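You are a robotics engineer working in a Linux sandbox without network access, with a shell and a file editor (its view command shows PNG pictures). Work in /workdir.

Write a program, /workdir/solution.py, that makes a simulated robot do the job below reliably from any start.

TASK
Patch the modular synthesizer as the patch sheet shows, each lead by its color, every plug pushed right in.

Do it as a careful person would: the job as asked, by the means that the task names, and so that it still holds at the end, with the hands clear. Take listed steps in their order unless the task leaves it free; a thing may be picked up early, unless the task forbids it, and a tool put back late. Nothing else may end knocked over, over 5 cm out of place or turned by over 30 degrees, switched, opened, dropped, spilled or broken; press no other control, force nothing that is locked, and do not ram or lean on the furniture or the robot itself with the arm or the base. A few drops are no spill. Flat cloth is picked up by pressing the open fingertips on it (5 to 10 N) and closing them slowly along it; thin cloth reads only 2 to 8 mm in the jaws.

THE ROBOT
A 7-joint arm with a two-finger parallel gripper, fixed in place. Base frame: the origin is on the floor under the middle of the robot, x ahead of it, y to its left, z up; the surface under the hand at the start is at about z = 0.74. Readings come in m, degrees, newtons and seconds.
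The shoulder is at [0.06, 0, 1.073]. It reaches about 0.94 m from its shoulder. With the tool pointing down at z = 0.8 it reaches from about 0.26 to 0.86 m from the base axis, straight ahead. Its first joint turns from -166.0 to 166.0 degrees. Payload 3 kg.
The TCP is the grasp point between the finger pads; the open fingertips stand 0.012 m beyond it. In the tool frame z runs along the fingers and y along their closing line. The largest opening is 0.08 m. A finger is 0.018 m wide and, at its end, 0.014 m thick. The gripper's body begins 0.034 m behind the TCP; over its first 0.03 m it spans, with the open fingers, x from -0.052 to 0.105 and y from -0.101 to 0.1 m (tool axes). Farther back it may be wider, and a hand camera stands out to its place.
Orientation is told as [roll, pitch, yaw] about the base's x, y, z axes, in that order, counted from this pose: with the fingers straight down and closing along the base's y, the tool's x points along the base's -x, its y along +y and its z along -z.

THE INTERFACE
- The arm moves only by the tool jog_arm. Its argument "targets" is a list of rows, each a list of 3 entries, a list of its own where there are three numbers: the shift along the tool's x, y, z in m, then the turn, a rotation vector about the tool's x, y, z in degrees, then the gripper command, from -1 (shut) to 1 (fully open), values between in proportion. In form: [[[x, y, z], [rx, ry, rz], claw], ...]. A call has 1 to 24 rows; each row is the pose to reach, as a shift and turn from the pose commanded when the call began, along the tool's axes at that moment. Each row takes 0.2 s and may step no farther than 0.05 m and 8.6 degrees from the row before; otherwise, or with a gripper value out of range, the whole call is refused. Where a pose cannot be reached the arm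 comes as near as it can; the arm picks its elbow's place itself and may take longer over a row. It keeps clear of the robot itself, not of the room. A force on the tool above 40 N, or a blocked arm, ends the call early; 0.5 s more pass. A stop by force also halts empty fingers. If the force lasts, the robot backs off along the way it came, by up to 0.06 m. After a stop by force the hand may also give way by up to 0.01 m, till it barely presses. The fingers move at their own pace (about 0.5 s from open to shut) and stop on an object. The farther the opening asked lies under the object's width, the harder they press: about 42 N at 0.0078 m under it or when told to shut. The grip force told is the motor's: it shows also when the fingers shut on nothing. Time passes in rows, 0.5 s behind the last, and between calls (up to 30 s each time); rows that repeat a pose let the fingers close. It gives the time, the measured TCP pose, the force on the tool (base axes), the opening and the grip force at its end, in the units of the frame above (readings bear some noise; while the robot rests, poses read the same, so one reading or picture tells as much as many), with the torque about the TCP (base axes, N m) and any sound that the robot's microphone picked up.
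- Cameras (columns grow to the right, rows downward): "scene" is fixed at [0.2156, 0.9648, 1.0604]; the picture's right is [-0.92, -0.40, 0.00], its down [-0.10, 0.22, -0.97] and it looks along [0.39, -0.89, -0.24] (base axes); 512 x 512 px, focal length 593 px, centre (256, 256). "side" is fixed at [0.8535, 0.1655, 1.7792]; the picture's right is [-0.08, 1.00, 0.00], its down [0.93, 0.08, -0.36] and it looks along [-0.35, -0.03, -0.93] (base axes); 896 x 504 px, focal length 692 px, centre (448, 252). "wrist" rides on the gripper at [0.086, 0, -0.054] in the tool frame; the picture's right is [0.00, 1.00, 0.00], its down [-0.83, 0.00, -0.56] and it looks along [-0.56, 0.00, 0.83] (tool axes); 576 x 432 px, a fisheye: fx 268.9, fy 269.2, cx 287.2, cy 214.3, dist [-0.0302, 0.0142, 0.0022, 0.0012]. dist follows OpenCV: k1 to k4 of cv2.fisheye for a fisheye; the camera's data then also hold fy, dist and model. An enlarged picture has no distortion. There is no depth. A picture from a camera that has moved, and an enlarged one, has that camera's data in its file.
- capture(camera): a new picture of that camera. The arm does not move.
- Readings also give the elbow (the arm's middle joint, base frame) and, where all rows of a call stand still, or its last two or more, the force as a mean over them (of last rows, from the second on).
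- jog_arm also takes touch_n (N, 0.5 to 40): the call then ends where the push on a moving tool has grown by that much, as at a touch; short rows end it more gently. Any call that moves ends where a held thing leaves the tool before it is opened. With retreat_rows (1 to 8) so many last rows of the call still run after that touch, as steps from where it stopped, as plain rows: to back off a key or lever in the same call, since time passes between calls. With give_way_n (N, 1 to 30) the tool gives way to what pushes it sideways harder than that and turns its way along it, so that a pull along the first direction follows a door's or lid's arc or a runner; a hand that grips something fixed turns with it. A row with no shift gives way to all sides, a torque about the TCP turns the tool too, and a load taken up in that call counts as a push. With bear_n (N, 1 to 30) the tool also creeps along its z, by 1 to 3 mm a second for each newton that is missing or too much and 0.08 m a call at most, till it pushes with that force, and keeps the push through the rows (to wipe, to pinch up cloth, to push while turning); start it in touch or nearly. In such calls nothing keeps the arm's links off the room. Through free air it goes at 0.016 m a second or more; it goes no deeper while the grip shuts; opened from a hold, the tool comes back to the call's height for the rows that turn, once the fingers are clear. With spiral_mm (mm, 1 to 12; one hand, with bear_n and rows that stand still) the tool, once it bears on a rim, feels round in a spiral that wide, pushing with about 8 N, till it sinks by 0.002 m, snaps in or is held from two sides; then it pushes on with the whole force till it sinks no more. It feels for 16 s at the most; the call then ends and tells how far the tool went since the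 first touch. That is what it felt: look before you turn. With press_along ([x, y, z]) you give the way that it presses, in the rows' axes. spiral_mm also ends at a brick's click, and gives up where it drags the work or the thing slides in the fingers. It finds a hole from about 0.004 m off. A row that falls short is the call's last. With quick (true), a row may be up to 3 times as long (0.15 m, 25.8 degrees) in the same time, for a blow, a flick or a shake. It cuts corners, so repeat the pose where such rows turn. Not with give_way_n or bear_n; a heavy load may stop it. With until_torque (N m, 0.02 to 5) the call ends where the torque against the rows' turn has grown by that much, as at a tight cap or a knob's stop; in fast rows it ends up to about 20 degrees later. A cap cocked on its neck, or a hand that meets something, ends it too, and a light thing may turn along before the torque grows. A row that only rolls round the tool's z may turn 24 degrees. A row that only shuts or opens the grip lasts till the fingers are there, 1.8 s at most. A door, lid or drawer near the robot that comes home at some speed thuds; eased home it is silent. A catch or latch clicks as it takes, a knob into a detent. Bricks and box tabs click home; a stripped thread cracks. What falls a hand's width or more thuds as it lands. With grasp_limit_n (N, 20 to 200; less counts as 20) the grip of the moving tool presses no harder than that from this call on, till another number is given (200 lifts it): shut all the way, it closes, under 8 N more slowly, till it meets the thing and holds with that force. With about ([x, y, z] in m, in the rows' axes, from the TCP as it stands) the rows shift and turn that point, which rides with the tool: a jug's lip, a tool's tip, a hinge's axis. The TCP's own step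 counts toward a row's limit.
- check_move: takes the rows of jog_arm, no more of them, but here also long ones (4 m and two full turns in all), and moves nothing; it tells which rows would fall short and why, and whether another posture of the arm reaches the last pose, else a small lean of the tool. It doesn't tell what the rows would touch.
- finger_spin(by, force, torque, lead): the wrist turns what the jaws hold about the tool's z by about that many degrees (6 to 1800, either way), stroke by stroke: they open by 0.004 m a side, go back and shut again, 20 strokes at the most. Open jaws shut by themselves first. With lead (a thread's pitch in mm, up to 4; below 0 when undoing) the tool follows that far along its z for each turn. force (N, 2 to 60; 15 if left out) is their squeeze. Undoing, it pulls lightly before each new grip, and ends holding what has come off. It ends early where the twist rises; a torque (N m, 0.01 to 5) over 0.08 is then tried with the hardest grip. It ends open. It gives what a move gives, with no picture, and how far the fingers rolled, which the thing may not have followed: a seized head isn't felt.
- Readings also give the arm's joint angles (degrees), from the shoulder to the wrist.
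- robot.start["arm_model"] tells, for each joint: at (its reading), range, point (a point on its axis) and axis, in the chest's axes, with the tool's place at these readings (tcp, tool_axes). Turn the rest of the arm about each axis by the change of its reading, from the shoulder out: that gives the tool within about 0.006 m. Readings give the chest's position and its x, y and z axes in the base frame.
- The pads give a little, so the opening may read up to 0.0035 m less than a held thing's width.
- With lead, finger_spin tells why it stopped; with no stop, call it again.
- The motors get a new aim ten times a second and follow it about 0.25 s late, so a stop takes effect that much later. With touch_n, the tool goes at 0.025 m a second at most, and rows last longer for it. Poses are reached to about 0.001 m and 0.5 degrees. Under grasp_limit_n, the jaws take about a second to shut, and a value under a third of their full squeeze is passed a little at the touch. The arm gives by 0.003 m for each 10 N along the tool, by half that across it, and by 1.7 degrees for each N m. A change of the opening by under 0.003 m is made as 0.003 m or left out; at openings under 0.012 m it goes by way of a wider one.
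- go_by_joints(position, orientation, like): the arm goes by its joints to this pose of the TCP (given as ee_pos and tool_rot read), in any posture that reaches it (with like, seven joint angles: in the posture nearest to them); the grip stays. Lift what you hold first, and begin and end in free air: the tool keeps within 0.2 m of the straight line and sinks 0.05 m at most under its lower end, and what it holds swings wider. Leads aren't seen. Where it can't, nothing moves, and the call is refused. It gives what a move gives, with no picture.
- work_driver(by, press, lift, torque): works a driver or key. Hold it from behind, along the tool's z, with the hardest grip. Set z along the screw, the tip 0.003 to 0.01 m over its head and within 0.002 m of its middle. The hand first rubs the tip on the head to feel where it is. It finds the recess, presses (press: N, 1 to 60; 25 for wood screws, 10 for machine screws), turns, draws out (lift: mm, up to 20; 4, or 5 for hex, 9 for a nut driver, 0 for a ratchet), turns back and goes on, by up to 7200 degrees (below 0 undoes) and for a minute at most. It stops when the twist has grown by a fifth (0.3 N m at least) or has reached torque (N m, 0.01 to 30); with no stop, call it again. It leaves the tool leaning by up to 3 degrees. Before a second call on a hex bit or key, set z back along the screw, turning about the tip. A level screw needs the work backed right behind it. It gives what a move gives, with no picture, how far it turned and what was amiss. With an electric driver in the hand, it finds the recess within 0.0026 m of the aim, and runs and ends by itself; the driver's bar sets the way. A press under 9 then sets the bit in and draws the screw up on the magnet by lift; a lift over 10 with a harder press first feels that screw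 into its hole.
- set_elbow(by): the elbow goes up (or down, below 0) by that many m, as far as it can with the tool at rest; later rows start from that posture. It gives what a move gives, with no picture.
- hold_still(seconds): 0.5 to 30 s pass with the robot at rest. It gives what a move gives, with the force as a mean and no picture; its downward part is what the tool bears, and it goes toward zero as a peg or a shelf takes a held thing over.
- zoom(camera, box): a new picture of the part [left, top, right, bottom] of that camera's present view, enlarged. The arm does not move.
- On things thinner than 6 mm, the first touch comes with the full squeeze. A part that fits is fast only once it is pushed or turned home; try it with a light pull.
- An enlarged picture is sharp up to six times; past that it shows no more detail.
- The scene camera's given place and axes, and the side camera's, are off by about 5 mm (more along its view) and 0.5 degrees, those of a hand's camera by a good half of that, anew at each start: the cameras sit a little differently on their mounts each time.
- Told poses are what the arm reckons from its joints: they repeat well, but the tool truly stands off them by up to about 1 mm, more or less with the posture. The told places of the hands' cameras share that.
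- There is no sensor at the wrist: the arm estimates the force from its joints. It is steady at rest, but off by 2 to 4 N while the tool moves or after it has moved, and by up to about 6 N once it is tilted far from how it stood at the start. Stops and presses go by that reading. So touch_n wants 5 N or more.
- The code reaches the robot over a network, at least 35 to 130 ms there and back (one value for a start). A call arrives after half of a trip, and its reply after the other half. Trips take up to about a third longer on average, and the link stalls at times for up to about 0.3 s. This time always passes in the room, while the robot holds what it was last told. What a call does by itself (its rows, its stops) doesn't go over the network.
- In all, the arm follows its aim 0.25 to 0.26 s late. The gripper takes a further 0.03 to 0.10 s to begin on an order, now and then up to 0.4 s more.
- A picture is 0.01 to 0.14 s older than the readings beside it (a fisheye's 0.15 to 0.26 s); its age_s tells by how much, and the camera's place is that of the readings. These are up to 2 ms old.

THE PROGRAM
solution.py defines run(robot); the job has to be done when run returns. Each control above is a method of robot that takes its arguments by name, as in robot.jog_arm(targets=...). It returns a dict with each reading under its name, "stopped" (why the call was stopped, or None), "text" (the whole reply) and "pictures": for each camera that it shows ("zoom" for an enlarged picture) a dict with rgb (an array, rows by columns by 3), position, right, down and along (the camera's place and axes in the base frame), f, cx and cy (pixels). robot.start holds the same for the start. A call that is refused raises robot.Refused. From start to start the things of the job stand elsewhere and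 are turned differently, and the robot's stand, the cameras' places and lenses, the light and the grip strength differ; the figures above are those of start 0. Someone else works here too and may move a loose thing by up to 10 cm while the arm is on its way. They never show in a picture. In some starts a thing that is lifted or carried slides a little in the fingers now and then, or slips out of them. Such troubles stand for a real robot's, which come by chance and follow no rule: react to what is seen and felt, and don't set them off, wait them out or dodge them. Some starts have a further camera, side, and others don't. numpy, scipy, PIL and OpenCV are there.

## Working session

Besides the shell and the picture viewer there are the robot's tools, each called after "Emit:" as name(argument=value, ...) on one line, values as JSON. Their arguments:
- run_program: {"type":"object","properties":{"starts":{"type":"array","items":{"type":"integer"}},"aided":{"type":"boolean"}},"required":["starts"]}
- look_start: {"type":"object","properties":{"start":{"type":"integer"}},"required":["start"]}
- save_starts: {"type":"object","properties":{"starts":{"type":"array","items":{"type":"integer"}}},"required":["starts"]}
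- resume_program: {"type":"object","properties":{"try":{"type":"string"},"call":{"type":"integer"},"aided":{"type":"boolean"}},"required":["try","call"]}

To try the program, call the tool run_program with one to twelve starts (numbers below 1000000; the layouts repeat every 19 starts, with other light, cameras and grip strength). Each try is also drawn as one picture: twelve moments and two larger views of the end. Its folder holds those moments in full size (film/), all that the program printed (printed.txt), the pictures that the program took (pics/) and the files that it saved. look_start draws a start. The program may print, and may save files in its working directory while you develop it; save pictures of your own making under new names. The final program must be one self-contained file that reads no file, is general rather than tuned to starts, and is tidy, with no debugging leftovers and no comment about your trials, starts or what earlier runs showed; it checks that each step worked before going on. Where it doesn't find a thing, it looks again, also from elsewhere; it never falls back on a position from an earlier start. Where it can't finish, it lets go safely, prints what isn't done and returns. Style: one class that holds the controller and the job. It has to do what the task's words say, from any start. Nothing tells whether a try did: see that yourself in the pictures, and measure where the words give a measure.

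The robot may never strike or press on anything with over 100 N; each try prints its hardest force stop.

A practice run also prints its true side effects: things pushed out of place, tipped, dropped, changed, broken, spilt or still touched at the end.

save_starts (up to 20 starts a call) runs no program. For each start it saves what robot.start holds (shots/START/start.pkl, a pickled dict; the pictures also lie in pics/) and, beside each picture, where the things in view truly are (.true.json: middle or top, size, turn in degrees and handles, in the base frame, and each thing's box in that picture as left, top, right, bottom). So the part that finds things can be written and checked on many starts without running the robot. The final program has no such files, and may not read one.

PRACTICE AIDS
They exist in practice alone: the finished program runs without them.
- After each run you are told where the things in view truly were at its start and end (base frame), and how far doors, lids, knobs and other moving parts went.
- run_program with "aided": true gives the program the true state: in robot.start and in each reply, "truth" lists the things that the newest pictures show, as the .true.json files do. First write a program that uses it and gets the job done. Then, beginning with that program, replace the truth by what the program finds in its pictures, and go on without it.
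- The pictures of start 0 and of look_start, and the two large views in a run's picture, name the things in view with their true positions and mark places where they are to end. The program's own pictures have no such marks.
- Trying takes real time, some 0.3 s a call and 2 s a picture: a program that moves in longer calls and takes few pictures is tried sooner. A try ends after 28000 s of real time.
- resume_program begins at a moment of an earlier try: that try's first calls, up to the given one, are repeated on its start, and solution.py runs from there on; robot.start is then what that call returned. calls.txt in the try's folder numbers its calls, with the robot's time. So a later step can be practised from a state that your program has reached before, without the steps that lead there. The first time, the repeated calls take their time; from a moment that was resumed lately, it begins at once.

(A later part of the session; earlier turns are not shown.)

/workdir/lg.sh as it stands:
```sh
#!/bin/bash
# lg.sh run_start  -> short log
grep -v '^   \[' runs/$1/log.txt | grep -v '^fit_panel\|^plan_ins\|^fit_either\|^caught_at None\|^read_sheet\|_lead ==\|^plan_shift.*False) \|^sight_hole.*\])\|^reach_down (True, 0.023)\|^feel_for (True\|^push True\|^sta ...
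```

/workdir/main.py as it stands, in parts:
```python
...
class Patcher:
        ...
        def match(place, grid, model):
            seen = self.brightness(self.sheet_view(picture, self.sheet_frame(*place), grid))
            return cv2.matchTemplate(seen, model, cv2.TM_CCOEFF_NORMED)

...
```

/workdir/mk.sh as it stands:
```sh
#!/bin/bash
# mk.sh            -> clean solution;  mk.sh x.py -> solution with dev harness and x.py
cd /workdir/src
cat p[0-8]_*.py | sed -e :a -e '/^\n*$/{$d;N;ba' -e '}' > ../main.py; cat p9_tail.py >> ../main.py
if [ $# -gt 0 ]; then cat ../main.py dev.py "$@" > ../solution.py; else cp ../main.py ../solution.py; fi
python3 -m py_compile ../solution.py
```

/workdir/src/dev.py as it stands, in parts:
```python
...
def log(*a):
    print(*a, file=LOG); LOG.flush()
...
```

```bash
cd /workdir; for d in runs/032_start* runs/034_start*; do echo -n "$d: "; grep '^stands_in' $d/log.txt | sed 's/.*), //; s/) *$//' | awk '{print $1}' | tr '\n' ' '; echo; done; ls runs/034_start38/pics | tail -5
```

```text
runs/032_start19: 
runs/032_start20: 1.03 -0.25 -0.61 0.08 -0.44 0.38 1.27 0.06 -0.65 0.13 -0.35 -0.19 -0.19 -0.33 -0.31 -0.41 
runs/032_start21: -0.4 -0.32 -0.73 -0.38 -0.36 0.02 -0.06 -0.52 -0.61 -0.8 -0.29 0.1 -0.24 -0.67 -0.42 -0.6 
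runs/032_start22: 0.2 0.06 0.09 0.11 0.34 0.26 1.49 0.26 -0.03 -0.28 -0.08 0.13 -0.05 -0.07 0.21 -0.04 2.74 0.34 0.34 
runs/032_start23: 0.31 -0.63 -0.34 -0.29 -0.17 0.45 -0.1 -0.28 -0.57 -0.52 -0.48 0.46 -0.84 -0.51 -0.55 -0.64 
runs/032_start24: -0.28 -0.54 0.05 -0.69 -0.51 -0.76 -0.34 -0.74 0.32 -0.83 -0.63 -0.47 -0.73 -0.83 -0.82 -0.46 
runs/032_start25: -0.36 -0.69 -0.15 -0.38 -0.3 -0.21 -0.45 -0.73 -0.47 -0.59 -0.4 -0.46 0.61 0.47 -0.33 -0.38 
runs/032_start26: -0.06 -0.19 -0.35 -0.88 0.45 0.22 -0.03 -0.49 -0.36 -0.61 0.13 -0.23 1.16 -0.52 -0.36 0.04 
runs/032_start28: 0.09 0.48 1.63 -0.08 0.35 -0.14 0.28 0.58 1.68 0.44 0.25 -0.39 -0.19 0.57 0.3 1.23 
runs/032_start29: -0.41 -0.25 0.05 0.25 -0.47 0.34 -0.54 -0.28 0.32 0.11 -0.24 -0.22 0.02 -0.28 -0.33 -0.54 
runs/032_start32: -0.21 -0.0 -0.27 0.17 -0.26 
runs/032_start34: -0.06 -0.17 -0.92 -0.71 -0.57 -0.07 -0.27 -0.3 -0.48 -0.54 -0.35 -0.15 1.08 -0.41 -0.6 -0.82 
runs/034_start19: 11.83 11.78 11.79 None 1.05 0.24 2.64 -0.05 -0.46 0.89 0.52 0.82 0.25 0.16 -0.34 0.72 0.26 0.44 0.36 0.39 0.55 
runs/034_start27: 0.57 1.49 1.57 -0.17 1.8 1.09 0.28 1.79 1.26 -0.09 1.74 0.99 0.29 -0.03 -0.01 -0.37 
runs/034_start30: -0.08 -0.09 0.71 -0.17 0.33 0.07 -0.21 -0.22 0.4 -0.1 0.27 -0.08 -0.18 0.23 -0.24 -0.14 
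runs/034_start31: 0.26 0.15 0.29 1.27 0.04 -0.2 -0.17 -0.16 0.39 0.75 -0.08 0.45 0.23 0.32 0.55 0.65 
runs/034_start33: 2.86 0.82 0.85 0.68 0.3 0.3 0.52 0.41 3.16 3.13 0.7 0.44 0.77 0.59 0.48 0.2 0.16 0.95 0.89 0.62 0.79 
runs/034_start35: -0.17 -0.19 0.25 0.56 0.24 0.64 -0.09 -0.0 0.33 0.3 -0.06 0.16 0.09 0.25 -0.13 -0.26 
runs/034_start36: 0.94 0.2 0.12 1.62 -0.23 -0.36 0.82 0.15 0.13 1.63 -0.46 0.13 -0.44 0.17 0.53 -0.83 
runs/034_start37: -0.14 -0.24 -0.18 0.61 -0.48 -0.13 0.1 -0.44 -0.27 0.33 -0.68 -0.49 -0.62 -0.66 -0.43 -0.55 
runs/034_start38: 0.59 0.16 0.92 -0.2 0.06 0.14 0.56 0.16 0.64 -0.2 0.31 0.01 -0.11 1.21 2.03 -0.26 
runs/034_start51: 1.35 0.07 0.06 0.45 0.99 0.37 1.41 0.31 0.46 0.27 1.26 0.27 0.17 0.63 0.53 0.97 
980_zoom.png
988_zoom.json
988_zoom.png
991_zoom.json
991_zoom.png
```

```bash
cd /workdir; sed -n '733,748p' runs/034_start38/log.txt | cut -c1-170; sed -n '1050,1062p' runs/034_start38/log.txt | cut -c1-170; ls runs/034_start38/pics | tail -22 | grep png; cat montage.py
```

```text
   [691] zoom
sight_tip True 
   [692] jog t985.8 p[0.5422, 0.0215, 0.8243] r[0.3, -45.2, 15.1] F[1.9, 0.4, 0.7] op0.0106 q[61, 27, -53, 144, 147, 34, -138] 
   [693] jog t987.0 p[0.5429, 0.022, 0.8232] r[0.3, -45.2, 15.1] F[2.3, 1.0, 1.2] op0.0106 q[61, 28, -53, 144, 147, 34, -138] 
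   [694] jog t990.3 p[0.5432, 0.022, 0.8138] r[0.4, -45.4, 15.1] F[6.9, 0.8, 5.0] op0.0106 q[60, 30, -52, 144, 148, 36, -138] 
feel_for (True, [0, -45, 11]) 
   [695] jog t993.9 p[0.5428, 0.0217, 0.8075] r[0.7, -46.0, 14.8] F[1.8, -0.8, 26.1] op0.0106 q[60, 31, -51, 144, 149, 38, -138] 
   [696] jog t995.5 p[0.5429, 0.0213, 0.8061] r[0.3, -46.3, 14.9] F[3.8, -3.4, 29.8] op0.0106 q[60, 31, -51, 144, 150, 38, -139]  heard: snap
   [697] jog t996.7 p[0.5431, 0.0214, 0.8062] r[0.3, -45.9, 15.1] F[7.8, -0.3, 10.7] op0.0106 q[60, 31, -51, 144, 149, 38, -139] 
push True 
   [698] jog t999.0 p[0.543, 0.0217, 0.8068] r[0.5, -46.0, 14.9] F[4.9, 0.1, 1.5] op0.0226 q[60, 31, -51, 144, 149, 38, -139] 
   [699] jog t1000.4 p[0.5146, 0.0144, 0.832] r[0.3, -45.5, 15.1] F[4.6, 0.7, -1.2] op0.0226 q[64, 22, -57, 149, 148, 34, -143] 
   [700] jog t1001.6 p[0.5123, 0.0135, 0.9176] r[0.3, -45.4, 15.1] F[6.3, -1.1, 0.5] op0.0226 q[71, -4, -68, 147, 149, 11, -161] 
begin_lead ========== 
   [701] jog t1003.2 p[0.5124, 0.0133, 0.9175] r[0.3, -45.4, 15.0] F[5.1, -0.8, 0.0] op0.0797 q[71, -4, -68, 147, 149, 11, -161] 
   [702] go_ t1005.4 p[0.5887, 0.0933, 0.9817] r[28.2, -46.6, 7.8] F[3.0, 0.4, -0.6] op0.0797 q[72, -2, -65, 141, 101, 28, -104] 
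   [980] go_ t1379.2 p[0.4562, 0.2601, 0.9063] r[0.1, -22.6, 21.0] F[3.1, 0.4, 2.2] op0.0795 q[-12, 2, 38, 152, -47, 5, 51] 
   [982] zoom
stands_in (('green', 'SEQUENCER GATE'), 1.21) 
   [983] go_ t1383.1 p[0.5076, 0.1125, 0.9234] r[-2.5, -17.5, 19.9] F[1.6, -0.1, -1.7] op0.0795 q[-37, -6, 54, 155, 16, 11, -16] 
   [984] go_ t1385.5 p[0.4734, -0.0051, 0.9053] r[0.3, -22.9, 20.8] F[2.9, 2.7, -2.4] op0.0795 q[-56, -13, 64, 158, 75, 16, -83] 
   [986] zoom
stands_in (('purple', 'AMPLIFIER LEVEL'), 2.03) 
   [987] go_ t1388.6 p[0.4658, 0.1081, 0.9058] r[0.0, -22.8, 21.0] F[4.5, 0.4, -0.5] op0.0795 q[-26, -7, 53, 160, 62, 3, -56] 
   [989] zoom
stands_in (('purple', 'ENVELOPE OUT'), -0.26) 
   [990] jog t1391.3 p[0.4659, 0.1081, 0.9058] r[0.1, -22.8, 21.1] F[4.6, 0.5, -0.4] op0.0795 q[-26, -7, 53, 160, 63, 3, -56] 
   [991] go_ t1393.8 p[0.5321, 0.1566, 0.9918] r[0.0, 8.7, 3.8] F[2.9, 1.6, -0.2] op0.0795 q[-35, 2, 53, 128, 0, 59, 14] 
   [993] capture
942_zoom.png
948_zoom.png
951_zoom.png
968_wrist.png
971_wrist.png
972_zoom.png
973_zoom.png
976_zoom.png
980_zoom.png
988_zoom.png
991_zoom.png
import sys, pickle
from PIL import Image
import numpy as np
def load(f):
    if f.endswith('.pkl'): return Image.fromarray(pickle.load(open(f,'rb'))['pic']['rgb'])
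    return Image.open(f).convert('RGB')
out=sys.argv[1]; n=int(sys.argv[2]); sc=float(sys.argv[3]); ims=[load(f) for f in sys.argv[4:]]
ims=[i.resize((int(i.size[0]*sc),int(i.size[1]*sc)),Image.LANCZOS) for i in ims]
w=max(i.size[0] for i in ims); h=max(i.size[1] for i in ims)
M=Image.new('RGB',(w*n,h*((len(ims)+n-1)//n)))
for i,im in enumerate(ims): M.paste(im,((i%n)*w,(i//n)*h))
M.save(out)
```

```bash
cd /workdir; grep -n -B7 -A3 'press_home' runs/034_start33/log.txt | cut -c1-170 | head -90
```

```text
563-   [465] jog t709.2 p[0.3132, 0.3796, 0.8348] r[0.0, -8.5, 44.8] F[-2.0, -0.7, 0.3] op0.0227 q[6, 17, 43, 147, -48, 16, 48] 
564-   [466] jog t710.6 p[0.3132, 0.3796, 0.8347] r[0.0, -8.5, 44.8] F[-1.8, -0.6, 0.5] op0.0035 q[6, 17, 43, 147, -48, 16, 48] 
565-   [467] jog t714.4 p[0.3127, 0.3798, 0.832] r[0.1, -9.4, 44.9] F[-3.8, -5.0, 36.2] op0.004 q[6, 18, 43, 147, -52, 16, 51]  heard: snap
566-   [468] jog t715.7 p[0.3128, 0.3798, 0.832] r[0.1, -9.0, 44.9] F[-2.6, -3.8, 15.3] op0.004 q[5, 18, 43, 147, -51, 16, 50] 
567-push True 
568-   [469] jog t717.7 p[0.3126, 0.3797, 0.832] r[0.1, -8.9, 44.9] F[-0.4, 0.5, 2.0] op0.0229 q[5, 18, 43, 147, -51, 16, 50] 
569-   [470] jog t719.7 p[0.2919, 0.3573, 0.901] r[0.0, -8.4, 44.5] F[-0.7, -0.1, 0.2] op0.0229 q[-6, -10, 67, 156, 20, 21, -1] 
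570:press_home  
571-   [471] go_ t721.2 p[0.2389, 0.341, 0.9057] r[0.2, -22.8, 27.4] F[0.0, 0.1, 1.7] op0.0229 q[10, -22, 68, 168, 27, 6, 25] 
572-   [473] zoom
573-stands_in (('red', 'FILTER IN'), 0.82) 
--
975-   [847] jog t1278.8 p[0.2578, 0.3784, 0.8346] r[0.0, -8.6, 44.7] F[-2.6, -0.6, 0.9] op0.0035 q[109, 12, -40, 155, 26, 9, 1] 
976-   [848] jog t1282.6 p[0.2582, 0.3797, 0.8307] r[0.3, -9.2, 44.7] F[-3.3, -5.4, 35.2] op0.0044 q[106, 13, -37, 155, 28, 8, -2] 
977-   [849] jog t1285.4 p[0.259, 0.379, 0.8311] r[0.3, -8.9, 44.5] F[-3.4, -3.8, 8.8] op0.0042 q[107, 12, -37, 155, 28, 8, -1] stopped in row 11: the force on the tool p
978-   [850] jog t1286.6 p[0.2587, 0.3791, 0.8311] r[0.2, -9.0, 44.5] F[-0.8, -1.9, 3.7] op0.0042 q[107, 12, -37, 155, 27, 8, -1] 
979-push False 
980-   [851] jog t1287.8 p[0.2583, 0.3803, 0.8311] r[0.2, -9.0, 44.5] F[0.1, -0.2, 0.7] op0.0231 q[107, 12, -37, 155, 27, 8, 0] 
981-   [852] jog t1289.6 p[0.2369, 0.3559, 0.9051] r[0.3, -8.7, 44.4] F[-0.3, -0.5, 0.9] op0.0231 q[115, -16, -57, 160, -37, 25, 47] 
982:press_home  
983-   [853] go_ t1291.9 p[0.1844, 0.3401, 0.9059] r[-0.2, -23.0, 27.8] F[1.0, -0.1, 0.4] op0.0231 q[128, -31, -63, 165, -81, 41, 106] 
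984-   [855] zoom
985-stands_in (('purple', 'ENVELOPE OUT'), 3.13) 
--
989-   [859] jog t1302.5 p[0.2574, 0.3776, 0.835] r[0.0, -8.6, 44.7] F[-2.0, -0.6, 2.4] op0.0035 q[108, 11, -39, 155, 23, 9, 3] 
990-   [860] jog t1306.6 p[0.2577, 0.3787, 0.8311] r[0.3, -9.2, 44.5] F[-4.0, -5.0, 36.0] op0.0048 q[105, 12, -35, 155, 26, 7, 0] 
991-   [861] jog t1311.6 p[0.2573, 0.3779, 0.8281] r[0.0, -9.1, 44.7] F[-4.6, -5.4, 27.4] op0.0048 q[104, 13, -34, 155, 26, 7, 0]  heard: snap
992-   [862] jog t1312.8 p[0.2574, 0.378, 0.8282] r[-0.1, -8.9, 44.8] F[-2.1, -1.6, 9.6] op0.0048 q[104, 12, -35, 155, 26, 7, 1] 
993-push True 
994-   [863] jog t1314.6 p[0.2574, 0.378, 0.8282] r[-0.2, -8.8, 44.9] F[-1.3, 0.6, 1.8] op0.0229 q[105, 12, -35, 155, 25, 8, 1] 
995-   [864] jog t1316.4 p[0.2363, 0.3568, 0.9034] r[-0.1, -8.6, 44.8] F[0.3, -0.9, -0.7] op0.0229 q[116, -15, -58, 160, -38, 25, 47] 
996:press_home  
997-   [865] go_ t1318.7 p[0.238, 0.4241, 0.9547] r[15.9, -18.0, 46.1] F[-0.8, -1.9, 1.3] op0.0229 q[95, -11, -27, 157, 21, 11, -1] 
998-   [866] go_ t1320.8 p[0.2562, 0.4101, 0.9565] r[14.4, -29.9, 43.2] F[0.3, 0.0, 2.8] op0.0229 q[79, -7, -2, 155, 76, -4, -47] 
999-   [867] go_ t1322.9 p[0.1983, 0.3196, 0.9058] r[-0.1, -23.1, 44.6] F[0.0, -0.2, 1.2] op0.0229 q[58, -3, 29, 154, 129, -18, -90] 
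```

```bash
cd /workdir; cat mkres.py; cat src/x8.py; grep '^fit_panel' runs/034_start38/log.txt | tail -2; tail -5 runs/034_start38/calls.txt | cut -c1-150; python3 montage.py view/m.png 3 0.8 runs/034_start38/pics/{972,973,976,980,988,991}_zoom.png
```

```text
# mkres.py start 'python statements'  -> src/x8.py for resume_program
import sys, pickle, numpy as np
n = int(sys.argv[1]); st = pickle.load(open(f'shots/{n}/start.pkl', 'rb'))
def lit(x):
    if isinstance(x, dict): return {k: lit(v) for k, v in x.items() if k != 'rgb'}
    return np.asarray(x).tolist() if isinstance(x, (np.ndarray, np.generic, list, tuple)) else x
d = {k: lit(st[k]) for k in ('arm_model', 'chest axes', 'chest position', 'ee_pos', 'tool_rot', 'opening')}
d['pictures'] = {'wrist': lit(st['pictures']['wrist'])}
body = '\n'.join('        ' + l for l in sys.argv[2].split('\n'))
open('src/x8.py', 'w').write(f'''
START = {d!r}
def run(robot):
    w = START['pictures']['wrist']
    for k in ('position', 'right', 'down', 'along'): w[k] = np.array(w[k])
    w['rgb'] = np.zeros((432, 576, 3), np.uint8)
    p = Proxy(robot); now = p.start; p.start = START
    s = Patcher(p); s.state = now; s.opening = now['opening']
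    try:
{body}
    except Enough: log('GAVE UP')
    finally: log('END', s.robot.t, 'cpu', time.process_time())
''')

START = {'arm_model': {'at': [0.34, -28.6, 0.32, 154.02, 0.2, 54.61, 0.55], 'range': [[-164.0, 164.0], [-99.0, 99.0], [-164.0, 164.0], [6.0, 174.0], [-164.0, 164.0], [-33.0, 179.0], [-209.0, 119.0]], 'point': [[0.06, 0.0, 0.0], [0.06, 0.0, 0.0], [-0.0913, -0.0009, 0.2774], [-0.0189, 0.0, 0.3169], [0.3419, 0.0035, 0.1616], [0.3419, 0.0035, 0.1616], [0.4298, 0.0043, 0.0546]], 'axis': [[0.0, 0.0, 1.0], [-0.006, 1.0, 0.0], [-0.4787, -0.0029, 0.878], [-0.0108, 0.9999, -0.0026], [0.8149, 0.0073, -0.5796], [-0.0088, 1.0, 0.0003], [-0.0006, 0.0003, -1.0]], 'slides': [False, False, False, False, False, False, False], 'tcp': [0.4297, 0.0043, -0.0454], 'tool_axes': [[-1.0, 0.0009, 0.0006], [0.0009, 1.0, 0.0003], [-0.0006, 0.0003, -1.0]]}, 'chest axes': [[1.0, 0.0, 0.0], [0.0, 1.0, 0.0], [0.0, 0.0, 1.0]], 'chest position': [-0.0003, -0.0001, 1.0731], 'ee_pos': [0.4298, 0.0043, 1.0277], 'tool_rot': [0.0, 0.0, -0.1], 'opening': 0.0799, 'pictures': {'wrist': {'position': [0.3436, 0.0045, 1.082], 'right': [0.0006, 1.0, -0.0005], 'down': [0.8271, -0.0003, 0.562], 'along': [0.562, -0.0008, -0.8271], 'f': 268.9, 'cx': 287.2, 'cy': 214.3, 'fy': 269.2, 'dist': [-0.0302, 0.0142, 0.0022, 0.0012], 'model': 'fisheye', 'age_s': 0.176}}}
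def run(robot):
    w = START['pictures']['wrist']
    for k in ('position', 'right', 'down', 'along'): w[k] = np.array(w[k])
    w['rgb'] = np.zeros((432, 576, 3), np.uint8)
    p = Proxy(robot); now = p.start; p.start = START
    s = Patcher(p); s.state = now; s.opening = now['opening']
    try:
        s.case = np.array([0.3419, 0.4295, 0.787, 0.8924]); s.errors[:6] = np.array([0.5, -1.9, -1.5, 3.0, 3.9, -1.0]) / 1000; s.calibrated = True
        s.seated = {"OSCILLATOR PITCH": "yellow"}; s.firm = {"OSCILLATOR PITCH"}
        s.set_opening(0.08); s.look_at(s.from_panel(-0.03, 0), 0.3, s.case[3], 0.3); a = s.capture(); s.look_at(s.from_panel(-0.03, 0), 0.3, s.case[3], -0.25); s.study_table([a, s.capture()]); s.read_sheet()
        s.last_seen["yellow"] = s.from_panel(-0.09, 0.112, -0.047)
        s.patch_row({"yellow": ("SEQUENCER PITCH", "OSCILLATOR PITCH")})
    except Enough: log('GAVE UP')
    finally: log('END', s.robot.t, 'cpu', time.process_time())
fit_panel (14, [14], [0.5834, 0.1601, 0.787, 0.0664], [-4.2, -2.4, 2.0, 2.9, -3.7, -0.2, 0.0, -0.5, 0.4, -0.4, -0.3, -0.1, 0.0]) 
fit_panel (14, [14], [0.5834, 0.1601, 0.787, 0.0664], [-4.2, -2.4, 2.0, 2.9, -3.7, -0.2, 0.0, -0.5, 0.4, -0.4, -0.3, -0.1, 0.0]) 
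989 1390.0 s zoom
990 1391.3 s jog_arm
991 1393.8 s go_by_joints
992 1395.0 s hold_still
993 1395.1 s capture
```

View /workdir/view/m.png

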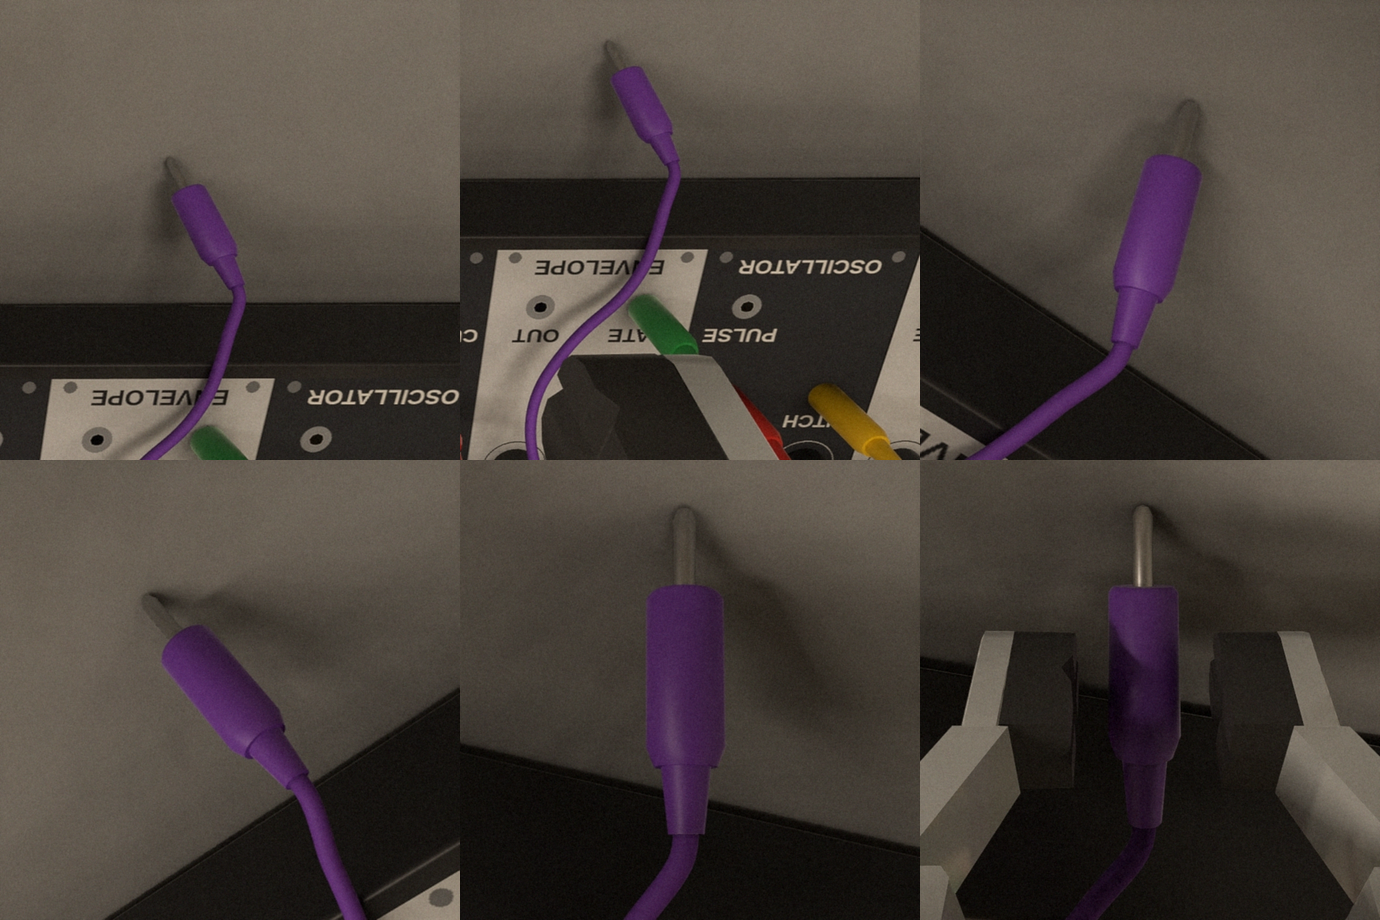

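```bash
cd /workdir; python3 mkres.py 0 's.case = np.array([0.5834, 0.1601, 0.787, 0.0664]); s.errors[:] = np.array([-4.2, -2.4, 2.0, 2.9, -3.7, -0.2, 0.0, -0.5, 0.4, -0.4, -0.3, -0.1, 0.0]) / 1000; s.calibrated = True
s.seated = {"SEQUENCER PITCH": "yellow", "OSCILLATOR PITCH": "yellow", "FILTER OUT": "blue", "AMPLIFIER IN": "blue", "OSCILLATOR RAMP": "red", "FILTER IN": "red", "ENVELOPE GATE": "green", "SEQUENCER GATE": "green", "AMPLIFIER LEVEL": "purple", "ENVELOPE OUT": "purple"}
def show():
    s.check_case()
    print([(t["name"][:3], r4(t["centre"][2], 5), t.get("tilt")) for t in s.robot.truth if "plug" in t["name"]])
    print([t for t in s.robot.truth if "purple patch plug" in t["name"]][:1])
show()
for j in ("AMPLIFIER LEVEL", "SEQUENCER GATE"):
    s.press_home(j)
    show()' && ./mk.sh x8.py
```

```text
(no output)
```

Emit:
resume_program(try="034_start38", call=992, aided=true)

```text
start 38: the program ran to its end; ended at 1446 s after 29 calls; force stops 1, the hardest at 40 N; side effects: none; picture: runs/035_start38/film.png
truly, at the start (base frame, m): yellow patch lead middle [0.513, 0.003, 0.743]; yellow patch plug middle [0.415, -0.041, 0.746], turned -56.0 degrees; yellow patch plug middle [0.436, -0.072, 0.746], turned -56.0 degrees; green patch lead middle [0.605, 0.535, 0.743]; green patch plug middle [0.498, 0.52, 0.746], turned -72.0 degrees; green patch plug middle [0.51, 0.484, 0.746], turned -72.0 degrees; red patch lead middle [0.657, -0.258, 0.743]; red patch plug middle [0.563, -0.205, 0.746], turned -109.0 degrees; red patch plug middle [0.55, -0.24, 0.746], turned -109.0 degrees; blue patch lead middle [0.521, 0.394, 0.743]; blue patch plug middle [0.415, 0.375, 0.746], turned -70.0 degrees; blue patch plug middle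 [0.428, 0.34, 0.746], turned -70.0 degrees; purple patch lead middle [0.529, -0.263, 0.743]; purple patch plug middle [0.42, -0.254, 0.746], turned -60.0 degrees; purple patch plug middle [0.439, -0.287, 0.746], turned -60.0 degrees
truly, at the end (base frame, m): yellow patch lead middle [0.605, 0.336, 0.858]; yellow patch plug middle [0.578, 0.255, 0.798], turned -62.0 degrees; yellow patch plug middle [0.573, 0.331, 0.798], turned -79.0 degrees; green patch lead middle [0.595, 0.228, 0.854]; green patch plug middle [0.536, 0.291, 0.798], turned 166.0 degrees; green patch plug middle [0.543, 0.177, 0.798], turned -86.0 degrees; red patch lead middle [0.643, 0.169, 0.841]; red patch plug middle [0.58, 0.217, 0.798], turned -86.0 degrees; red patch plug middle [0.587, 0.103, 0.798], turned -15.0 degrees; blue patch lead middle [0.65, 0.063, 0.839]; blue patch plug middle [0.592, 0.028, 0.798], turned -96.0 degrees; blue patch plug middle [0.59, 0.065, 0.798], turned -79.0 degrees; purple patch lead middle [0.568, 0.076, 0.82]; purple patch plug middle [0.444, 0.099, 0.756], turned -83.0 degrees; purple patch plug middle [0.553, 0.025, 0.798], turned -72.0 degrees; modular synthesizer middle [0.584, 0.16, 0.77], turned -86.0 degrees
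[('yel', 0.798, 0), ('yel', 0.798, 1), ('gre', 0.798, 0), ('gre', 0.798, 0), ('red', 0.798, 0), ('red', 0.798, 0), ('blu', 0.798, 0), ('blu', 0.798, 0), ('pur', 0.753, 63), ('pur', 0.8, 0)]
[{'name': 'purple patch plug', 'centre': [0.436, 0.11, 0.753], 'size': [0.012, 0.012, 0.051], 'yaw': -98.0, 'tilt': 63, 'foot_top_z': [0.734, 0.771]}]
[('yel', 0.798, 0), ('yel', 0.798, 1), ('gre', 0.798, 0), ('gre', 0.798, 0), ('red', 0.798, 0), ('red', 0.798, 0), ('blu', 0.798, 0), ('blu', 0.798, 0), ('pur', 0.756, 53), ('pur', 0.798, 2)]
[{'name': 'purple patch plug', 'centre': [0.444, 0.099, 0.756], 'size': [0.012, 0.012, 0.051], 'yaw': -83.0, 'tilt': 53, 'foot_top_z': [0.735, 0.777]}]
[('yel', 0.798, 0), ('yel', 0.798, 1), ('gre', 0.798, 1), ('gre', 0.798, 0), ('red', 0.798, 0), ('red', 0.798, 0), ('blu', 0.798, 0), ('blu', 0.798, 0), ('pur', 0.756, 53), ('pur', 0.798, 0)]
[{'name': 'purple patch plug', 'centre': [0.444, 0.099, 0.756], 'size': [0.012, 0.012, 0.051], 'yaw': -83.0, 'tilt': 53, 'foot_top_z': [0.735, 0.777]}]
```

```bash
cd /workdir; cat > t35.py <<'E'
import glob, re, ast
rows=[]
for d in sorted(glob.glob('runs/03[24]_start*')):
    L=open(d+'/log.txt').read().split('\n')
    jack=None; ins={}; nth={}
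    for i,l in enumerate(L):
        m=re.match(r"sight_hole \('([A-Z ]+)'",l)
        if m: jack=m.group(1)
        if l.startswith('feel_for (True'):
            j=i+1; P=[]
            while not L[j].startswith('push'):
                m=re.search(r"p(\[.*?\]) r.* F(\[.*?\])",L[j])
                if m: P.append((ast.literal_eval(m.group(1))[2],ast.literal_eval(m.group(2)),'snap' in L[j]))
                j+=1
            ins[jack]=P
        m=re.match(r"stands_in \(\('(\w+)', '([A-Z ]+)'\), (-?[\d.]+)",l)
        if m and m.group(2) in ins:
            P=ins.pop(m.group(2)); c=m.group(1); nth[c]=nth.get(c,0)+1
            rows.append((float(m.group(3)),d[5:],m.group(2),nth[c],[(round(p[1][2]),'S'*p[2]) for p in P[:-1]],[round(x) for x in P[-2][1][:2]]))
rows.sort(reverse=True)
for r in rows[:42]: print(*r)
print('...')
import numpy as np
for lo,hi in ((-2,0),(0,0.5),(0.5,1),(1,2.5)):
    R=[r for r in rows if lo<=r[0]<hi]
    print(lo,hi,len(R),'first share',np.mean([r[3]==1 for r in R]).round(2),'Fz end',np.percentile([r[4][-1][0] for r in R],[10,50,90]),'calls',np.mean([len(r[4]) for r in R]).round(2))
E
python3 t35.py
```

```text
11.83 034_start19 AMPLIFIER IN 1 [(39, ''), (8, '')] [0, -1]
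3.16 034_start33 ENVELOPE OUT 1 [(32, ''), (26, '')] [4, 0]
2.86 034_start33 FILTER IN 1 [(31, ''), (34, ''), (28, '')] [1, -1]
2.74 032_start22 AMPLIFIER LEVEL 2 [(19, ''), (24, ''), (24, 'S')] [-2, 0]
2.64 034_start19 FILTER OUT 2 [(28, ''), (30, ''), (31, 'S')] [-5, 0]
2.03 034_start38 AMPLIFIER LEVEL 1 [(26, ''), (30, 'S')] [4, -3]
1.8 034_start27 OSCILLATOR RAMP 1 [(16, 'S')] [1, 1]
1.63 032_start28 FILTER OUT 1 [(17, 'S')] [-4, -2]
1.62 034_start36 SEQUENCER PITCH 2 [(22, ''), (21, 'S')] [0, 0]
1.57 034_start27 FILTER OUT 1 [(17, 'S')] [2, 0]
1.49 034_start27 OSCILLATOR PITCH 2 [(13, 'S')] [1, -2]
1.49 032_start22 ENVELOPE OUT 1 [(24, ''), (23, ''), (1, '')] [1, 0]
1.35 034_start51 SEQUENCER PITCH 1 [(14, 'S')] [2, -2]
1.27 034_start31 SEQUENCER PITCH 2 [(17, 'S')] [2, -3]
1.23 032_start28 ENVELOPE OUT 2 [(14, 'S')] [-1, -2]
1.21 034_start38 SEQUENCER GATE 2 [(18, 'S')] [4, -2]
1.16 032_start26 ENVELOPE GATE 1 [(18, ''), (16, 'S')] [-1, -2]
1.09 034_start27 FILTER IN 2 [(16, 'S')] [0, 0]
1.08 032_start34 SEQUENCER GATE 1 [(16, 'S')] [1, -2]
1.05 034_start19 SEQUENCER PITCH 1 [(14, 'S')] [-2, -2]
1.03 032_start20 OSCILLATOR PITCH 1 [(30, ''), (22, 'S')] [-5, 3]
0.99 034_start51 FILTER OUT 1 [(28, ''), (21, 'S')] [-2, -1]
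0.97 034_start51 ENVELOPE GATE 2 [(14, 'S')] [2, -2]
0.95 034_start33 ENVELOPE GATE 1 [(20, 'S')] [-1, -3]
0.94 034_start36 AMPLIFIER IN 1 [(20, 'S')] [-1, -1]
0.92 034_start38 FILTER OUT 1 [(18, 'S')] [4, 2]
0.89 034_start33 SEQUENCER GATE 2 [(17, 'S')] [0, -2]
0.89 034_start19 OSCILLATOR RAMP 1 [(30, ''), (23, 'S')] [-2, -4]
0.85 034_start33 FILTER OUT 1 [(21, 'S')] [1, 0]
0.79 034_start33 AMPLIFIER LEVEL 2 [(18, 'S')] [2, -2]
0.71 034_start30 OSCILLATOR PITCH 1 [(17, 'S')] [0, -2]
0.68 034_start33 AMPLIFIER IN 2 [(19, 'S')] [-3, 1]
0.65 034_start31 ENVELOPE OUT 2 [(20, 'S')] [3, 1]
0.64 034_start35 OSCILLATOR RAMP 2 [(25, 'S')] [-2, -4]
0.63 034_start51 AMPLIFIER LEVEL 2 [(13, 'S')] [-2, -2]
0.61 034_start37 FILTER IN 2 [(14, 'S')] [0, 0]
0.61 032_start25 ENVELOPE GATE 1 [(9, 'S')] [-3, -2]
0.59 034_start38 SEQUENCER PITCH 1 [(14, ''), (16, 'S')] [5, 0]
0.57 034_start27 SEQUENCER PITCH 1 [(16, 'S')] [4, 3]
0.57 032_start28 SEQUENCER GATE 2 [(16, 'S')] [-2, -1]
0.56 034_start35 SEQUENCER PITCH 2 [(20, 'S')] [1, -2]
0.55 034_start31 AMPLIFIER LEVEL 1 [(24, ''), (20, 'S')] [2, -1]
...
-2 0 101 first share 0.47 Fz end [16. 19. 22.] calls 1.23
0 0.5 58 first share 0.5 Fz end [15. 18. 22.] calls 1.16
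0.5 1 26 first share 0.54 Fz end [13.5 18.  22.5] calls 1.15
1 2.5 16 first share 0.62 Fz end [13.5 16.  21.5] calls 1.38
```

```bash
cd /workdir; L=$(grep -n "^sight_hole ('AMPLIFIER IN'" runs/034_start19/log.txt | head -1 | cut -d: -f1); sed -n "$((L-2)),$((L+62))p" runs/034_start19/log.txt | sed 's/ q\[[^]]*\]//' | cut -c1-150; grep '^fit_panel' runs/034_start19/log.txt | sed -n '3,6p'
```

```text
   [322] go_ t449.0 p[0.5854, 0.0223, 0.854] r[-0.4, -45.2, 3.5] F[-0.1, -0.6, 1.7] op0.0106 
   [324] zoom
sight_hole ('AMPLIFIER IN', [-0.3, 0.4, -0.8]) 
   [325] zoom
sight_tip True 
   [326] jog t452.3 p[0.5849, 0.024, 0.8225] r[-0.4, -45.2, 3.5] F[1.1, -1.3, 3.6] op0.0106 
   [327] jog t453.6 p[0.5844, 0.0232, 0.8215] r[-0.4, -45.2, 3.5] F[0.7, -1.9, 2.8] op0.0106 
   [328] jog t455.8 p[0.5847, 0.0219, 0.8168] r[-0.5, -45.2, 3.5] F[-0.3, -0.7, 3.3] op0.0106 stopped in row 8: the force on the tool changed by as mu
   [329] jog t456.6 p[0.585, 0.023, 0.8229] r[-0.4, -45.2, 3.5] F[0.2, -0.4, 2.7] op0.0106 
   [330] jog t457.8 p[0.5866, 0.0232, 0.8218] r[-0.4, -45.2, 3.5] F[0.3, 0.2, 4.6] op0.0106 
   [331] jog t459.1 p[0.5866, 0.0233, 0.8218] r[-0.4, -45.2, 3.0] F[-0.5, 0.6, 4.0] op0.0106 
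   [332] jog t461.6 p[0.5866, 0.0232, 0.8166] r[-0.5, -45.2, 3.5] F[0.0, -2.4, 2.5] op0.0106 stopped in row 9: the force on the tool changed by as muc
   [333] jog t462.4 p[0.5866, 0.0236, 0.8231] r[-0.4, -45.2, 3.5] F[1.0, -2.1, 2.6] op0.0106 
   [334] jog t463.6 p[0.5828, 0.0231, 0.8214] r[-0.5, -45.2, 3.5] F[1.7, -1.4, 3.9] op0.0106 
   [335] jog t464.9 p[0.5828, 0.0231, 0.8215] r[-0.5, -45.2, 3.5] F[1.4, -1.4, 4.0] op0.0106 
   [336] jog t467.5 p[0.5837, 0.023, 0.8169] r[-0.5, -45.2, 3.5] F[1.3, 0.1, 2.4] op0.0106 stopped in row 10: the force on the tool changed by as much
   [337] jog t468.4 p[0.5828, 0.0231, 0.8224] r[-0.4, -45.2, 3.5] F[1.3, -1.3, 2.4] op0.0106 
   [338] jog t469.7 p[0.5883, 0.0238, 0.8222] r[-0.5, -45.2, 3.0] F[0.1, -1.3, 2.0] op0.0106 
   [339] jog t470.9 p[0.5883, 0.0237, 0.8221] r[-0.4, -45.2, 3.5] F[1.1, -0.8, 1.4] op0.0106 
   [340] jog t473.2 p[0.5883, 0.0235, 0.8169] r[-0.5, -45.2, 3.5] F[1.1, -2.1, 1.8] op0.0106 stopped in row 8: the force on the tool changed by as muc
   [341] jog t474.0 p[0.5883, 0.0237, 0.8225] r[-0.4, -45.2, 3.5] F[0.9, -0.7, 3.2] op0.0106 
   [342] jog t475.2 p[0.5819, 0.023, 0.8223] r[-0.5, -45.2, 3.5] F[0.3, -0.1, 3.8] op0.0106 
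   [343] jog t476.5 p[0.5812, 0.0237, 0.8213] r[-0.4, -45.2, 3.5] F[1.5, -0.4, 3.7] op0.0106 
   [344] jog t479.1 p[0.5809, 0.0233, 0.8167] r[-0.5, -45.2, 3.5] F[1.1, -1.8, 3.3] op0.0106 stopped in row 10: the force on the tool changed by as mu
   [345] jog t479.9 p[0.5812, 0.0235, 0.823] r[-0.4, -45.2, 3.5] F[1.0, -0.7, 2.3] op0.0106 
   [346] jog t481.1 p[0.5854, 0.0249, 0.8217] r[-0.4, -45.2, 3.5] F[1.4, -1.3, 3.6] op0.0106 
   [347] jog t482.3 p[0.5859, 0.0245, 0.8216] r[-0.4, -45.2, 3.0] F[1.5, -2.0, 3.4] op0.0106 
   [348] jog t484.7 p[0.5857, 0.0248, 0.8167] r[-0.5, -45.2, 3.5] F[1.7, -2.2, 2.3] op0.0106 stopped in row 9: the force on the tool changed by as muc
   [349] jog t485.5 p[0.585, 0.0257, 0.8225] r[-0.5, -45.2, 3.5] F[2.4, -0.7, 2.0] op0.0106 
   [350] jog t486.8 p[0.5846, 0.0212, 0.8223] r[-0.5, -45.2, 3.5] F[1.2, -1.2, 1.2] op0.0106 
   [351] jog t488.0 p[0.584, 0.0218, 0.8212] r[-0.5, -45.2, 3.5] F[1.5, -1.2, 0.3] op0.0106 
   [352] jog t490.2 p[0.5836, 0.0213, 0.8169] r[-0.5, -45.2, 3.5] F[0.8, -0.8, 1.8] op0.0106 stopped in row 8: the force on the tool changed by as muc
   [353] jog t491.0 p[0.5836, 0.0221, 0.8226] r[-0.4, -45.2, 3.5] F[-0.1, -1.9, 2.1] op0.0106 
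   [354] jog t492.2 p[0.5838, 0.0239, 0.8218] r[-0.5, -45.2, 3.5] F[-0.4, -1.3, 1.6] op0.0106 
   [355] jog t493.5 p[0.5833, 0.0256, 0.822] r[-0.5, -45.2, 3.5] F[-0.2, -1.4, 1.9] op0.0106 
   [356] jog t495.8 p[0.5839, 0.025, 0.8166] r[-0.1, -45.4, 2.9] F[0.6, -2.0, 3.2] op0.0106 stopped in row 8: the force on the tool changed by as much
   [357] jog t496.6 p[0.5839, 0.0256, 0.8225] r[-0.1, -45.4, 2.9] F[0.5, -1.2, 3.3] op0.0106 
   [358] jog t497.8 p[0.5859, 0.0208, 0.8224] r[-0.4, -45.2, 3.4] F[-0.4, -1.0, 4.4] op0.0106 
   [359] jog t499.1 p[0.5856, 0.0224, 0.8214] r[-0.4, -45.2, 3.5] F[-0.5, -1.0, 2.9] op0.0106 
   [360] jog t501.7 p[0.5856, 0.0217, 0.8167] r[-0.4, -45.2, 3.5] F[-1.7, -1.4, 2.6] op0.0106 stopped in row 10: the force on the tool changed by as m
   [361] jog t502.5 p[0.5855, 0.022, 0.8222] r[-0.4, -45.2, 3.4] F[0.5, -1.0, 1.7] op0.0106 
   [362] jog t503.7 p[0.5906, 0.024, 0.8223] r[-0.4, -45.2, 3.5] F[-0.8, -1.6, 2.5] op0.0106 
   [363] jog t504.9 p[0.5903, 0.0229, 0.8213] r[-0.4, -45.2, 3.5] F[-0.3, -1.8, 2.4] op0.0106 
   [364] jog t507.7 p[0.5907, 0.0241, 0.8156] r[-0.5, -45.4, 3.6] F[-0.2, -0.7, 3.5] op0.0106 stopped in row 11: the force on the tool changed by as m
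feel_for (True, [0, -46, 0]) 
   [365] jog t512.1 p[0.5905, 0.0243, 0.8125] r[-0.6, -46.2, 3.5] F[5.2, -1.9, 38.9] op0.0106 
   [366] jog t513.1 p[0.5905, 0.0243, 0.8124] r[-0.5, -46.4, 3.4] F[-0.2, -1.4, 8.1] op0.0106 stopped in row 2: the force on the tool passed its limit
   [367] jog t514.3 p[0.5905, 0.0243, 0.8125] r[-0.6, -46.3, 3.5] F[-0.2, -0.7, 0.7] op0.0106 
push False 
   [368] jog t516.2 p[0.5905, 0.0243, 0.8125] r[-0.6, -46.3, 3.5] F[0.9, -0.8, 4.1] op0.0227 
   [369] jog t517.6 p[0.5621, 0.0227, 0.8402] r[-0.6, -46.4, 3.4] F[0.7, -1.8, 2.3] op0.0227 
   [370] jog t518.8 p[0.5586, 0.0229, 0.924] r[-0.5, -46.1, 3.4] F[0.4, -1.5, 1.9] op0.0227 
   [371] go_ t521.2 p[0.5155, -0.0064, 0.9042] r[0.2, -22.4, 20.5] F[1.2, -0.9, 0.6] op0.0227 
   [373] zoom
stands_in (('blue', 'AMPLIFIER IN'), 11.83) 
   [374] jog t523.9 p[0.5156, -0.0062, 0.9043] r[0.2, -22.5, 20.5] F[1.0, -1.1, 0.6] op0.0227 
   [375] go_ t525.6 p[0.5614, 0.0226, 0.9042] r[-0.2, -8.0, 3.4] F[0.9, -0.4, 0.6] op0.0227 
   [376] jog t529.9 p[0.5912, 0.0246, 0.8337] r[0.0, -8.3, 3.4] F[1.5, -0.7, 1.9] op0.0227 
   [377] jog t531.3 p[0.5914, 0.0247, 0.8344] r[0.3, -8.1, 3.5] F[0.1, -0.6, 4.0] op0.0051 
   [378] jog t535.2 p[0.5918, 0.0244, 0.834] r[0.0, -9.0, 3.6] F[-2.3, -2.5, 4.0] op0.0054 stopped in row 17: the force on the tool passed its limit a
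   [379] jog t536.5 p[0.5917, 0.0243, 0.834] r[0.1, -9.0, 3.6] F[0.2, -1.7, 1.3] op0.0054 
push False 
   [380] jog t537.9 p[0.5917, 0.0243, 0.834] r[0.1, -9.0, 3.6] F[0.7, -0.9, 1.1] op0.0224 
   [381] jog t539.7 p[0.5627, 0.0219, 0.9041] r[0.0, -8.1, 3.2] F[1.1, -0.3, -0.9] op0.0224 
press_home  
fit_panel (54, [7, 7, 7, 6, 6, 7, 7, 7], [0.5892, 0.1585, 0.787, 0.0841], [1.5, 0.1, 7.2, 5.5, 3.1, 4.5, 0.0, -0.2, 0.1, 1.0, -6.6, -10.5, 0.0]) 
fit_panel (54, [7, 7, 7, 6, 6, 7, 7, 7], [0.5893, 0.1585, 0.787, 0.0841], [1.5, 0.1, 7.2, 5.5, 3.1, 4.5, 0.0, -0.2, 0.1, 1.0, -6.6, -10.5, 0.0]) 
fit_panel (14, [14], [0.586, 0.1583, 0.787, 0.0668], [1.5, 0.1, 7.2, 5.5, 3.1, 4.5, 0.0, -0.2, 0.1, 1.0, -6.6, -10.5, 0.0]) 
fit_panel (14, [14], [0.586, 0.1583, 0.787, 0.0668], [1.5, 0.1, 7.2, 5.5, 3.1, 4.5, 0.0, -0.2, 0.1, 1.0, -6.6, -10.5, 0.0]) 
```

```bash
cd /workdir; for s in 51 35; do echo == $s; ./lg.sh 034_start$s 130 | grep -v '^sight_tip True' | grep -B7 -A5 'TROUBLE' | head -60; done
```

```text
== 51
find_plugs yellow [[-127 -187 -40] hd20 tl-2 cr0.21  [-215 -206 -39] hd-6 tl6 cr0.00 ] 
caught_at [-0.076 -0.158 -0.041] [-0.172 -0.145] 0.151 
move_case [-1.0 0.0 0.0265] 
find_plugs yellow [[-157 -178 -40] hd17 tl1 cr0.11  [-241 -188 -39] hd-0 tl5 cr0.00 ] 
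caught_at [-0.076 -0.143 -0.041] [-0.159 -0.129] 0.139 
plan_shift [-157 -178 -40] hd17 tl1 -> [-217 -133 -41] hd0 tl0 [-0.1 -0.02 0.04] True 
take yellow [0 19 17] [-156 -176 -41] hd15 tl0  
begin_lead TROUBLE the lead did not come along
find_case [0.3147 0.4113 0.787 0.7316] 
find_plugs yellow [[-127 -204 -30] hd21 tl29 cr0.00  [-168 -248 -36] hd9 tl15 cr0.00 ] 
caught_at [-0.07 -0.173 -0.041] [-0.209 -0.148] 0.117 
move_case [-1.0 0.0 0.06] 
find_case [0.3317 0.4354 0.787 0.885] 
find_plugs yellow [[-137 -190 -34] hd0 tl23 cr0.00  [-159 -252 -41] hd3 tl1 cr0.03 ] 
caught_at [-0.068 -0.185 -0.041] [-0.209 -0.142] 0.076 
plan_shift [-137 -190 -34] hd0 tl23 -> [-212 -223 -41] hd-0 tl0 [-0.08 -0.05 0.02] True 
unfold False 
unfold False 
unfold False 
take TROUBLE there was no clear way for the arm
begin_lead TROUBLE there was no clear way for the arm
caught_at [-0.071 -0.183 -0.041] [-0.209 -0.142] 0.085 
stir TROUBLE no way was found to take its cable
find_plugs yellow [[-137 -190 -34] hd0 tl22 cr0.00  [-159 -252 -40] hd3 tl1 cr0.03 ] 
caught_at [-0.07 -0.183 -0.041] [-0.209 -0.143] 0.085 
plan_shift [-137 -190 -34] hd0 tl22 -> [-225 -226 -41] hd-0 tl0 [-0.09 -0.06 0.02] True 
take yellow [0 -22 0] [-137 -190 -33] hd1 tl25  
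find_plugs yellow [[-228 -240 -33] hd-30 tl24 cr0.00  [-279 -275 -40] hd-6 tl4 cr0.00 ] 
== 35
plan_shift [-184 7 -41] hd-52 tl1 -> [-139 -55 -31] hd0 tl27 high True 
take red [10 38 -45] [-184 7 -41] hd-51 tl0  
find_plugs red [[-158 -44 -41] hd-60 tl1 cr0.00 ] 
plan_shift [-158 -44 -41] hd-60 tl1 -> [-185 60 -41] hd0 tl0 high True 
unfold True 
unfold False 
unfold False 
take TROUBLE there was no clear way for the arm
finish_lead TROUBLE there was no clear way for the arm
find_plugs red [[-158 -44 -41] hd-60 tl1 cr0.00 ] 
plan_shift [-158 -44 -41] hd-60 tl1 -> [-185 60 -41] hd0 tl0 high True 
unfold False 
unfold True 
unfold True 
take TROUBLE there was no clear way for the arm
finish_lead TROUBLE there was no clear way for the arm
cable_piece [-113 -98 -41] hd-39 tl0 
cable_in_air [[-137 -77 -38] hd-46 tl9 [-127 -87 -34] hd-42 tl16 [-117 -95 -35] hd-41 tl8 [-109 -102 -27] hd-42 tl18 [-100 -112 -2
plan_shift [-137 -77 -38] hd-46 tl9 -> [-129 -57 0] hd-23 tl0 False True 
take None [0 29 134] [-137 -77 -38] hd-46 tl9  
stir  
--
take purple [0 44 10] [65 -449 -41] hd10 tl0  
unfold True 
unfold True 
find_plugs purple [[-123 -40 -31] hd-30 tl28 cr0.00 ] 
take purple [0 10 -30] [-122 -39 -31] hd-30 tl28  
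sight_hole ENVELOPE OUT False 
put_aside  
finish_lead TROUBLE the plug did not find its jack
find_plugs purple [[-132 -23 -21] hd-18 tl51 cr0.00 ] 
take purple [0 -6 -18] [-132 -23 -21] hd-18 tl51  
END 1601.4 cpu 76.959574763
```

```bash
cd /workdir; cat > t36.py <<'E'
import glob, re, ast, sys
for d in sorted(glob.glob(sys.argv[1])):
    L=open(d+'/log.txt').read().split('\n')
    out=[]; e=None
    for i,l in enumerate(L):
        if l.startswith('fit_panel') and 'cpu' in l or l.startswith('fit_panel') and l.count(',')>22: e=re.findall(r'\[[^\[\]]*\]',l)[-1]
        if l.startswith('sight_tip') and not 'False' in l:
            j=i+1; n=0
            while j<len(L) and L[j].startswith('   ['): n+=1; j+=1
            if L[j].startswith('feel_for'): out.append(str((n+1)//4)+('' if 'True' in L[j] else 'X'))
    print(d[5:],' '.join(out),e)
E
python3 t36.py 'runs/03[24]_start*'
```

```text
032_start19  None
032_start20 2 1 1 1 1 1 1 1 1 1 None
032_start21 1 1 3 1 1 1 1 1 1 1 None
032_start22 2 1 1 1 1 1 1 1 1 11X 1 None
032_start23 1 1 1 1 1 1 3 1 1 1 None
032_start24 1 1 1 1 1 1 1 1 1 1 None
032_start25 1 1 1 1 1 1 1 1 1 1 None
032_start26 2 1 2 1 1 1 1 1 2 1 None
032_start28 3 1 1 1 7 1 1 1 1 3 None
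032_start29 1 1 1 1 1 1 2 1 2 1 None
032_start32 1 1 1 1 1 None
032_start34 1 1 1 1 1 1 1 1 1 1 None
034_start19 1 1 1 10 1 1 1 3 1 1 1 [1.5, 0.1, 7.2, 5.5, 3.1, 4.5, 0.0, -0.2, 0.1, 1.0, -6.6, -10.5, 0.0]
034_start27 1 1 1 1 2 2 1 1 2 1 [1.9, 0.9, -2.9, -2.4, 3.8, 3.1, 0.0, -0.6, 0.2, -0.4, -0.2, -0.2, 0.0]
034_start30 1 1 1 1 1 1 1 1 1 1 [0.9, 2.4, -5.5, 2.7, 1.3, -4.8, -0.0, -0.0, -0.4, -0.1, -0.8, -0.3, -0.1]
034_start31 2 1 1 1 1 1 2 2 1 1 [-0.7, -0.5, -3.0, -2.7, 4.3, -5.1, 0.0, -0.5, 0.9, -0.5, -1.4, -0.4, -0.2]
034_start33 1 1 1 1 1 1 4 1 1 1 [-0.3, 1.7, 0.3, -0.7, 5.4, -3.7, -0.0, -1.1, -0.2, 1.1, -0.2, 0.1, -0.1]
034_start35 1 1 1 1 1 2 1 1 1 1 [-1.4, -1.2, 0.2, 0.1, 8.3, -4.8, 0.0, -0.3, 0.2, 0.1, -0.7, -0.4, -0.2]
034_start36 1 1 1 1 1 1 1 1 1 1 [-0.5, -1.5, 3.0, -5.0, 1.4, -2.5, 0.0, -0.0, -0.2, -0.0, -0.3, 0.1, -0.1]
034_start37 2 1 2 1 1 2 1 1 1 1 [-1.1, -3.5, 2.9, -2.4, 4.0, -0.8, 0.0, -1.3, 0.8, -0.2, -2.2, -0.3, -0.1]
034_start38 1 2 1 1 1 1 1 1 1 1 [-4.2, -2.4, 2.0, 2.9, -3.7, -0.2, 0.0, -0.5, 0.4, -0.4, -0.3, -0.1, 0.0]
034_start51 1 1 1 1 4 1 1 1 1 1 [1.3, 1.3, 2.9, 0.8, 0.2, -4.1, 0.0, -0.7, -0.2, 0.2, -0.6, 0.1, -0.1]
```

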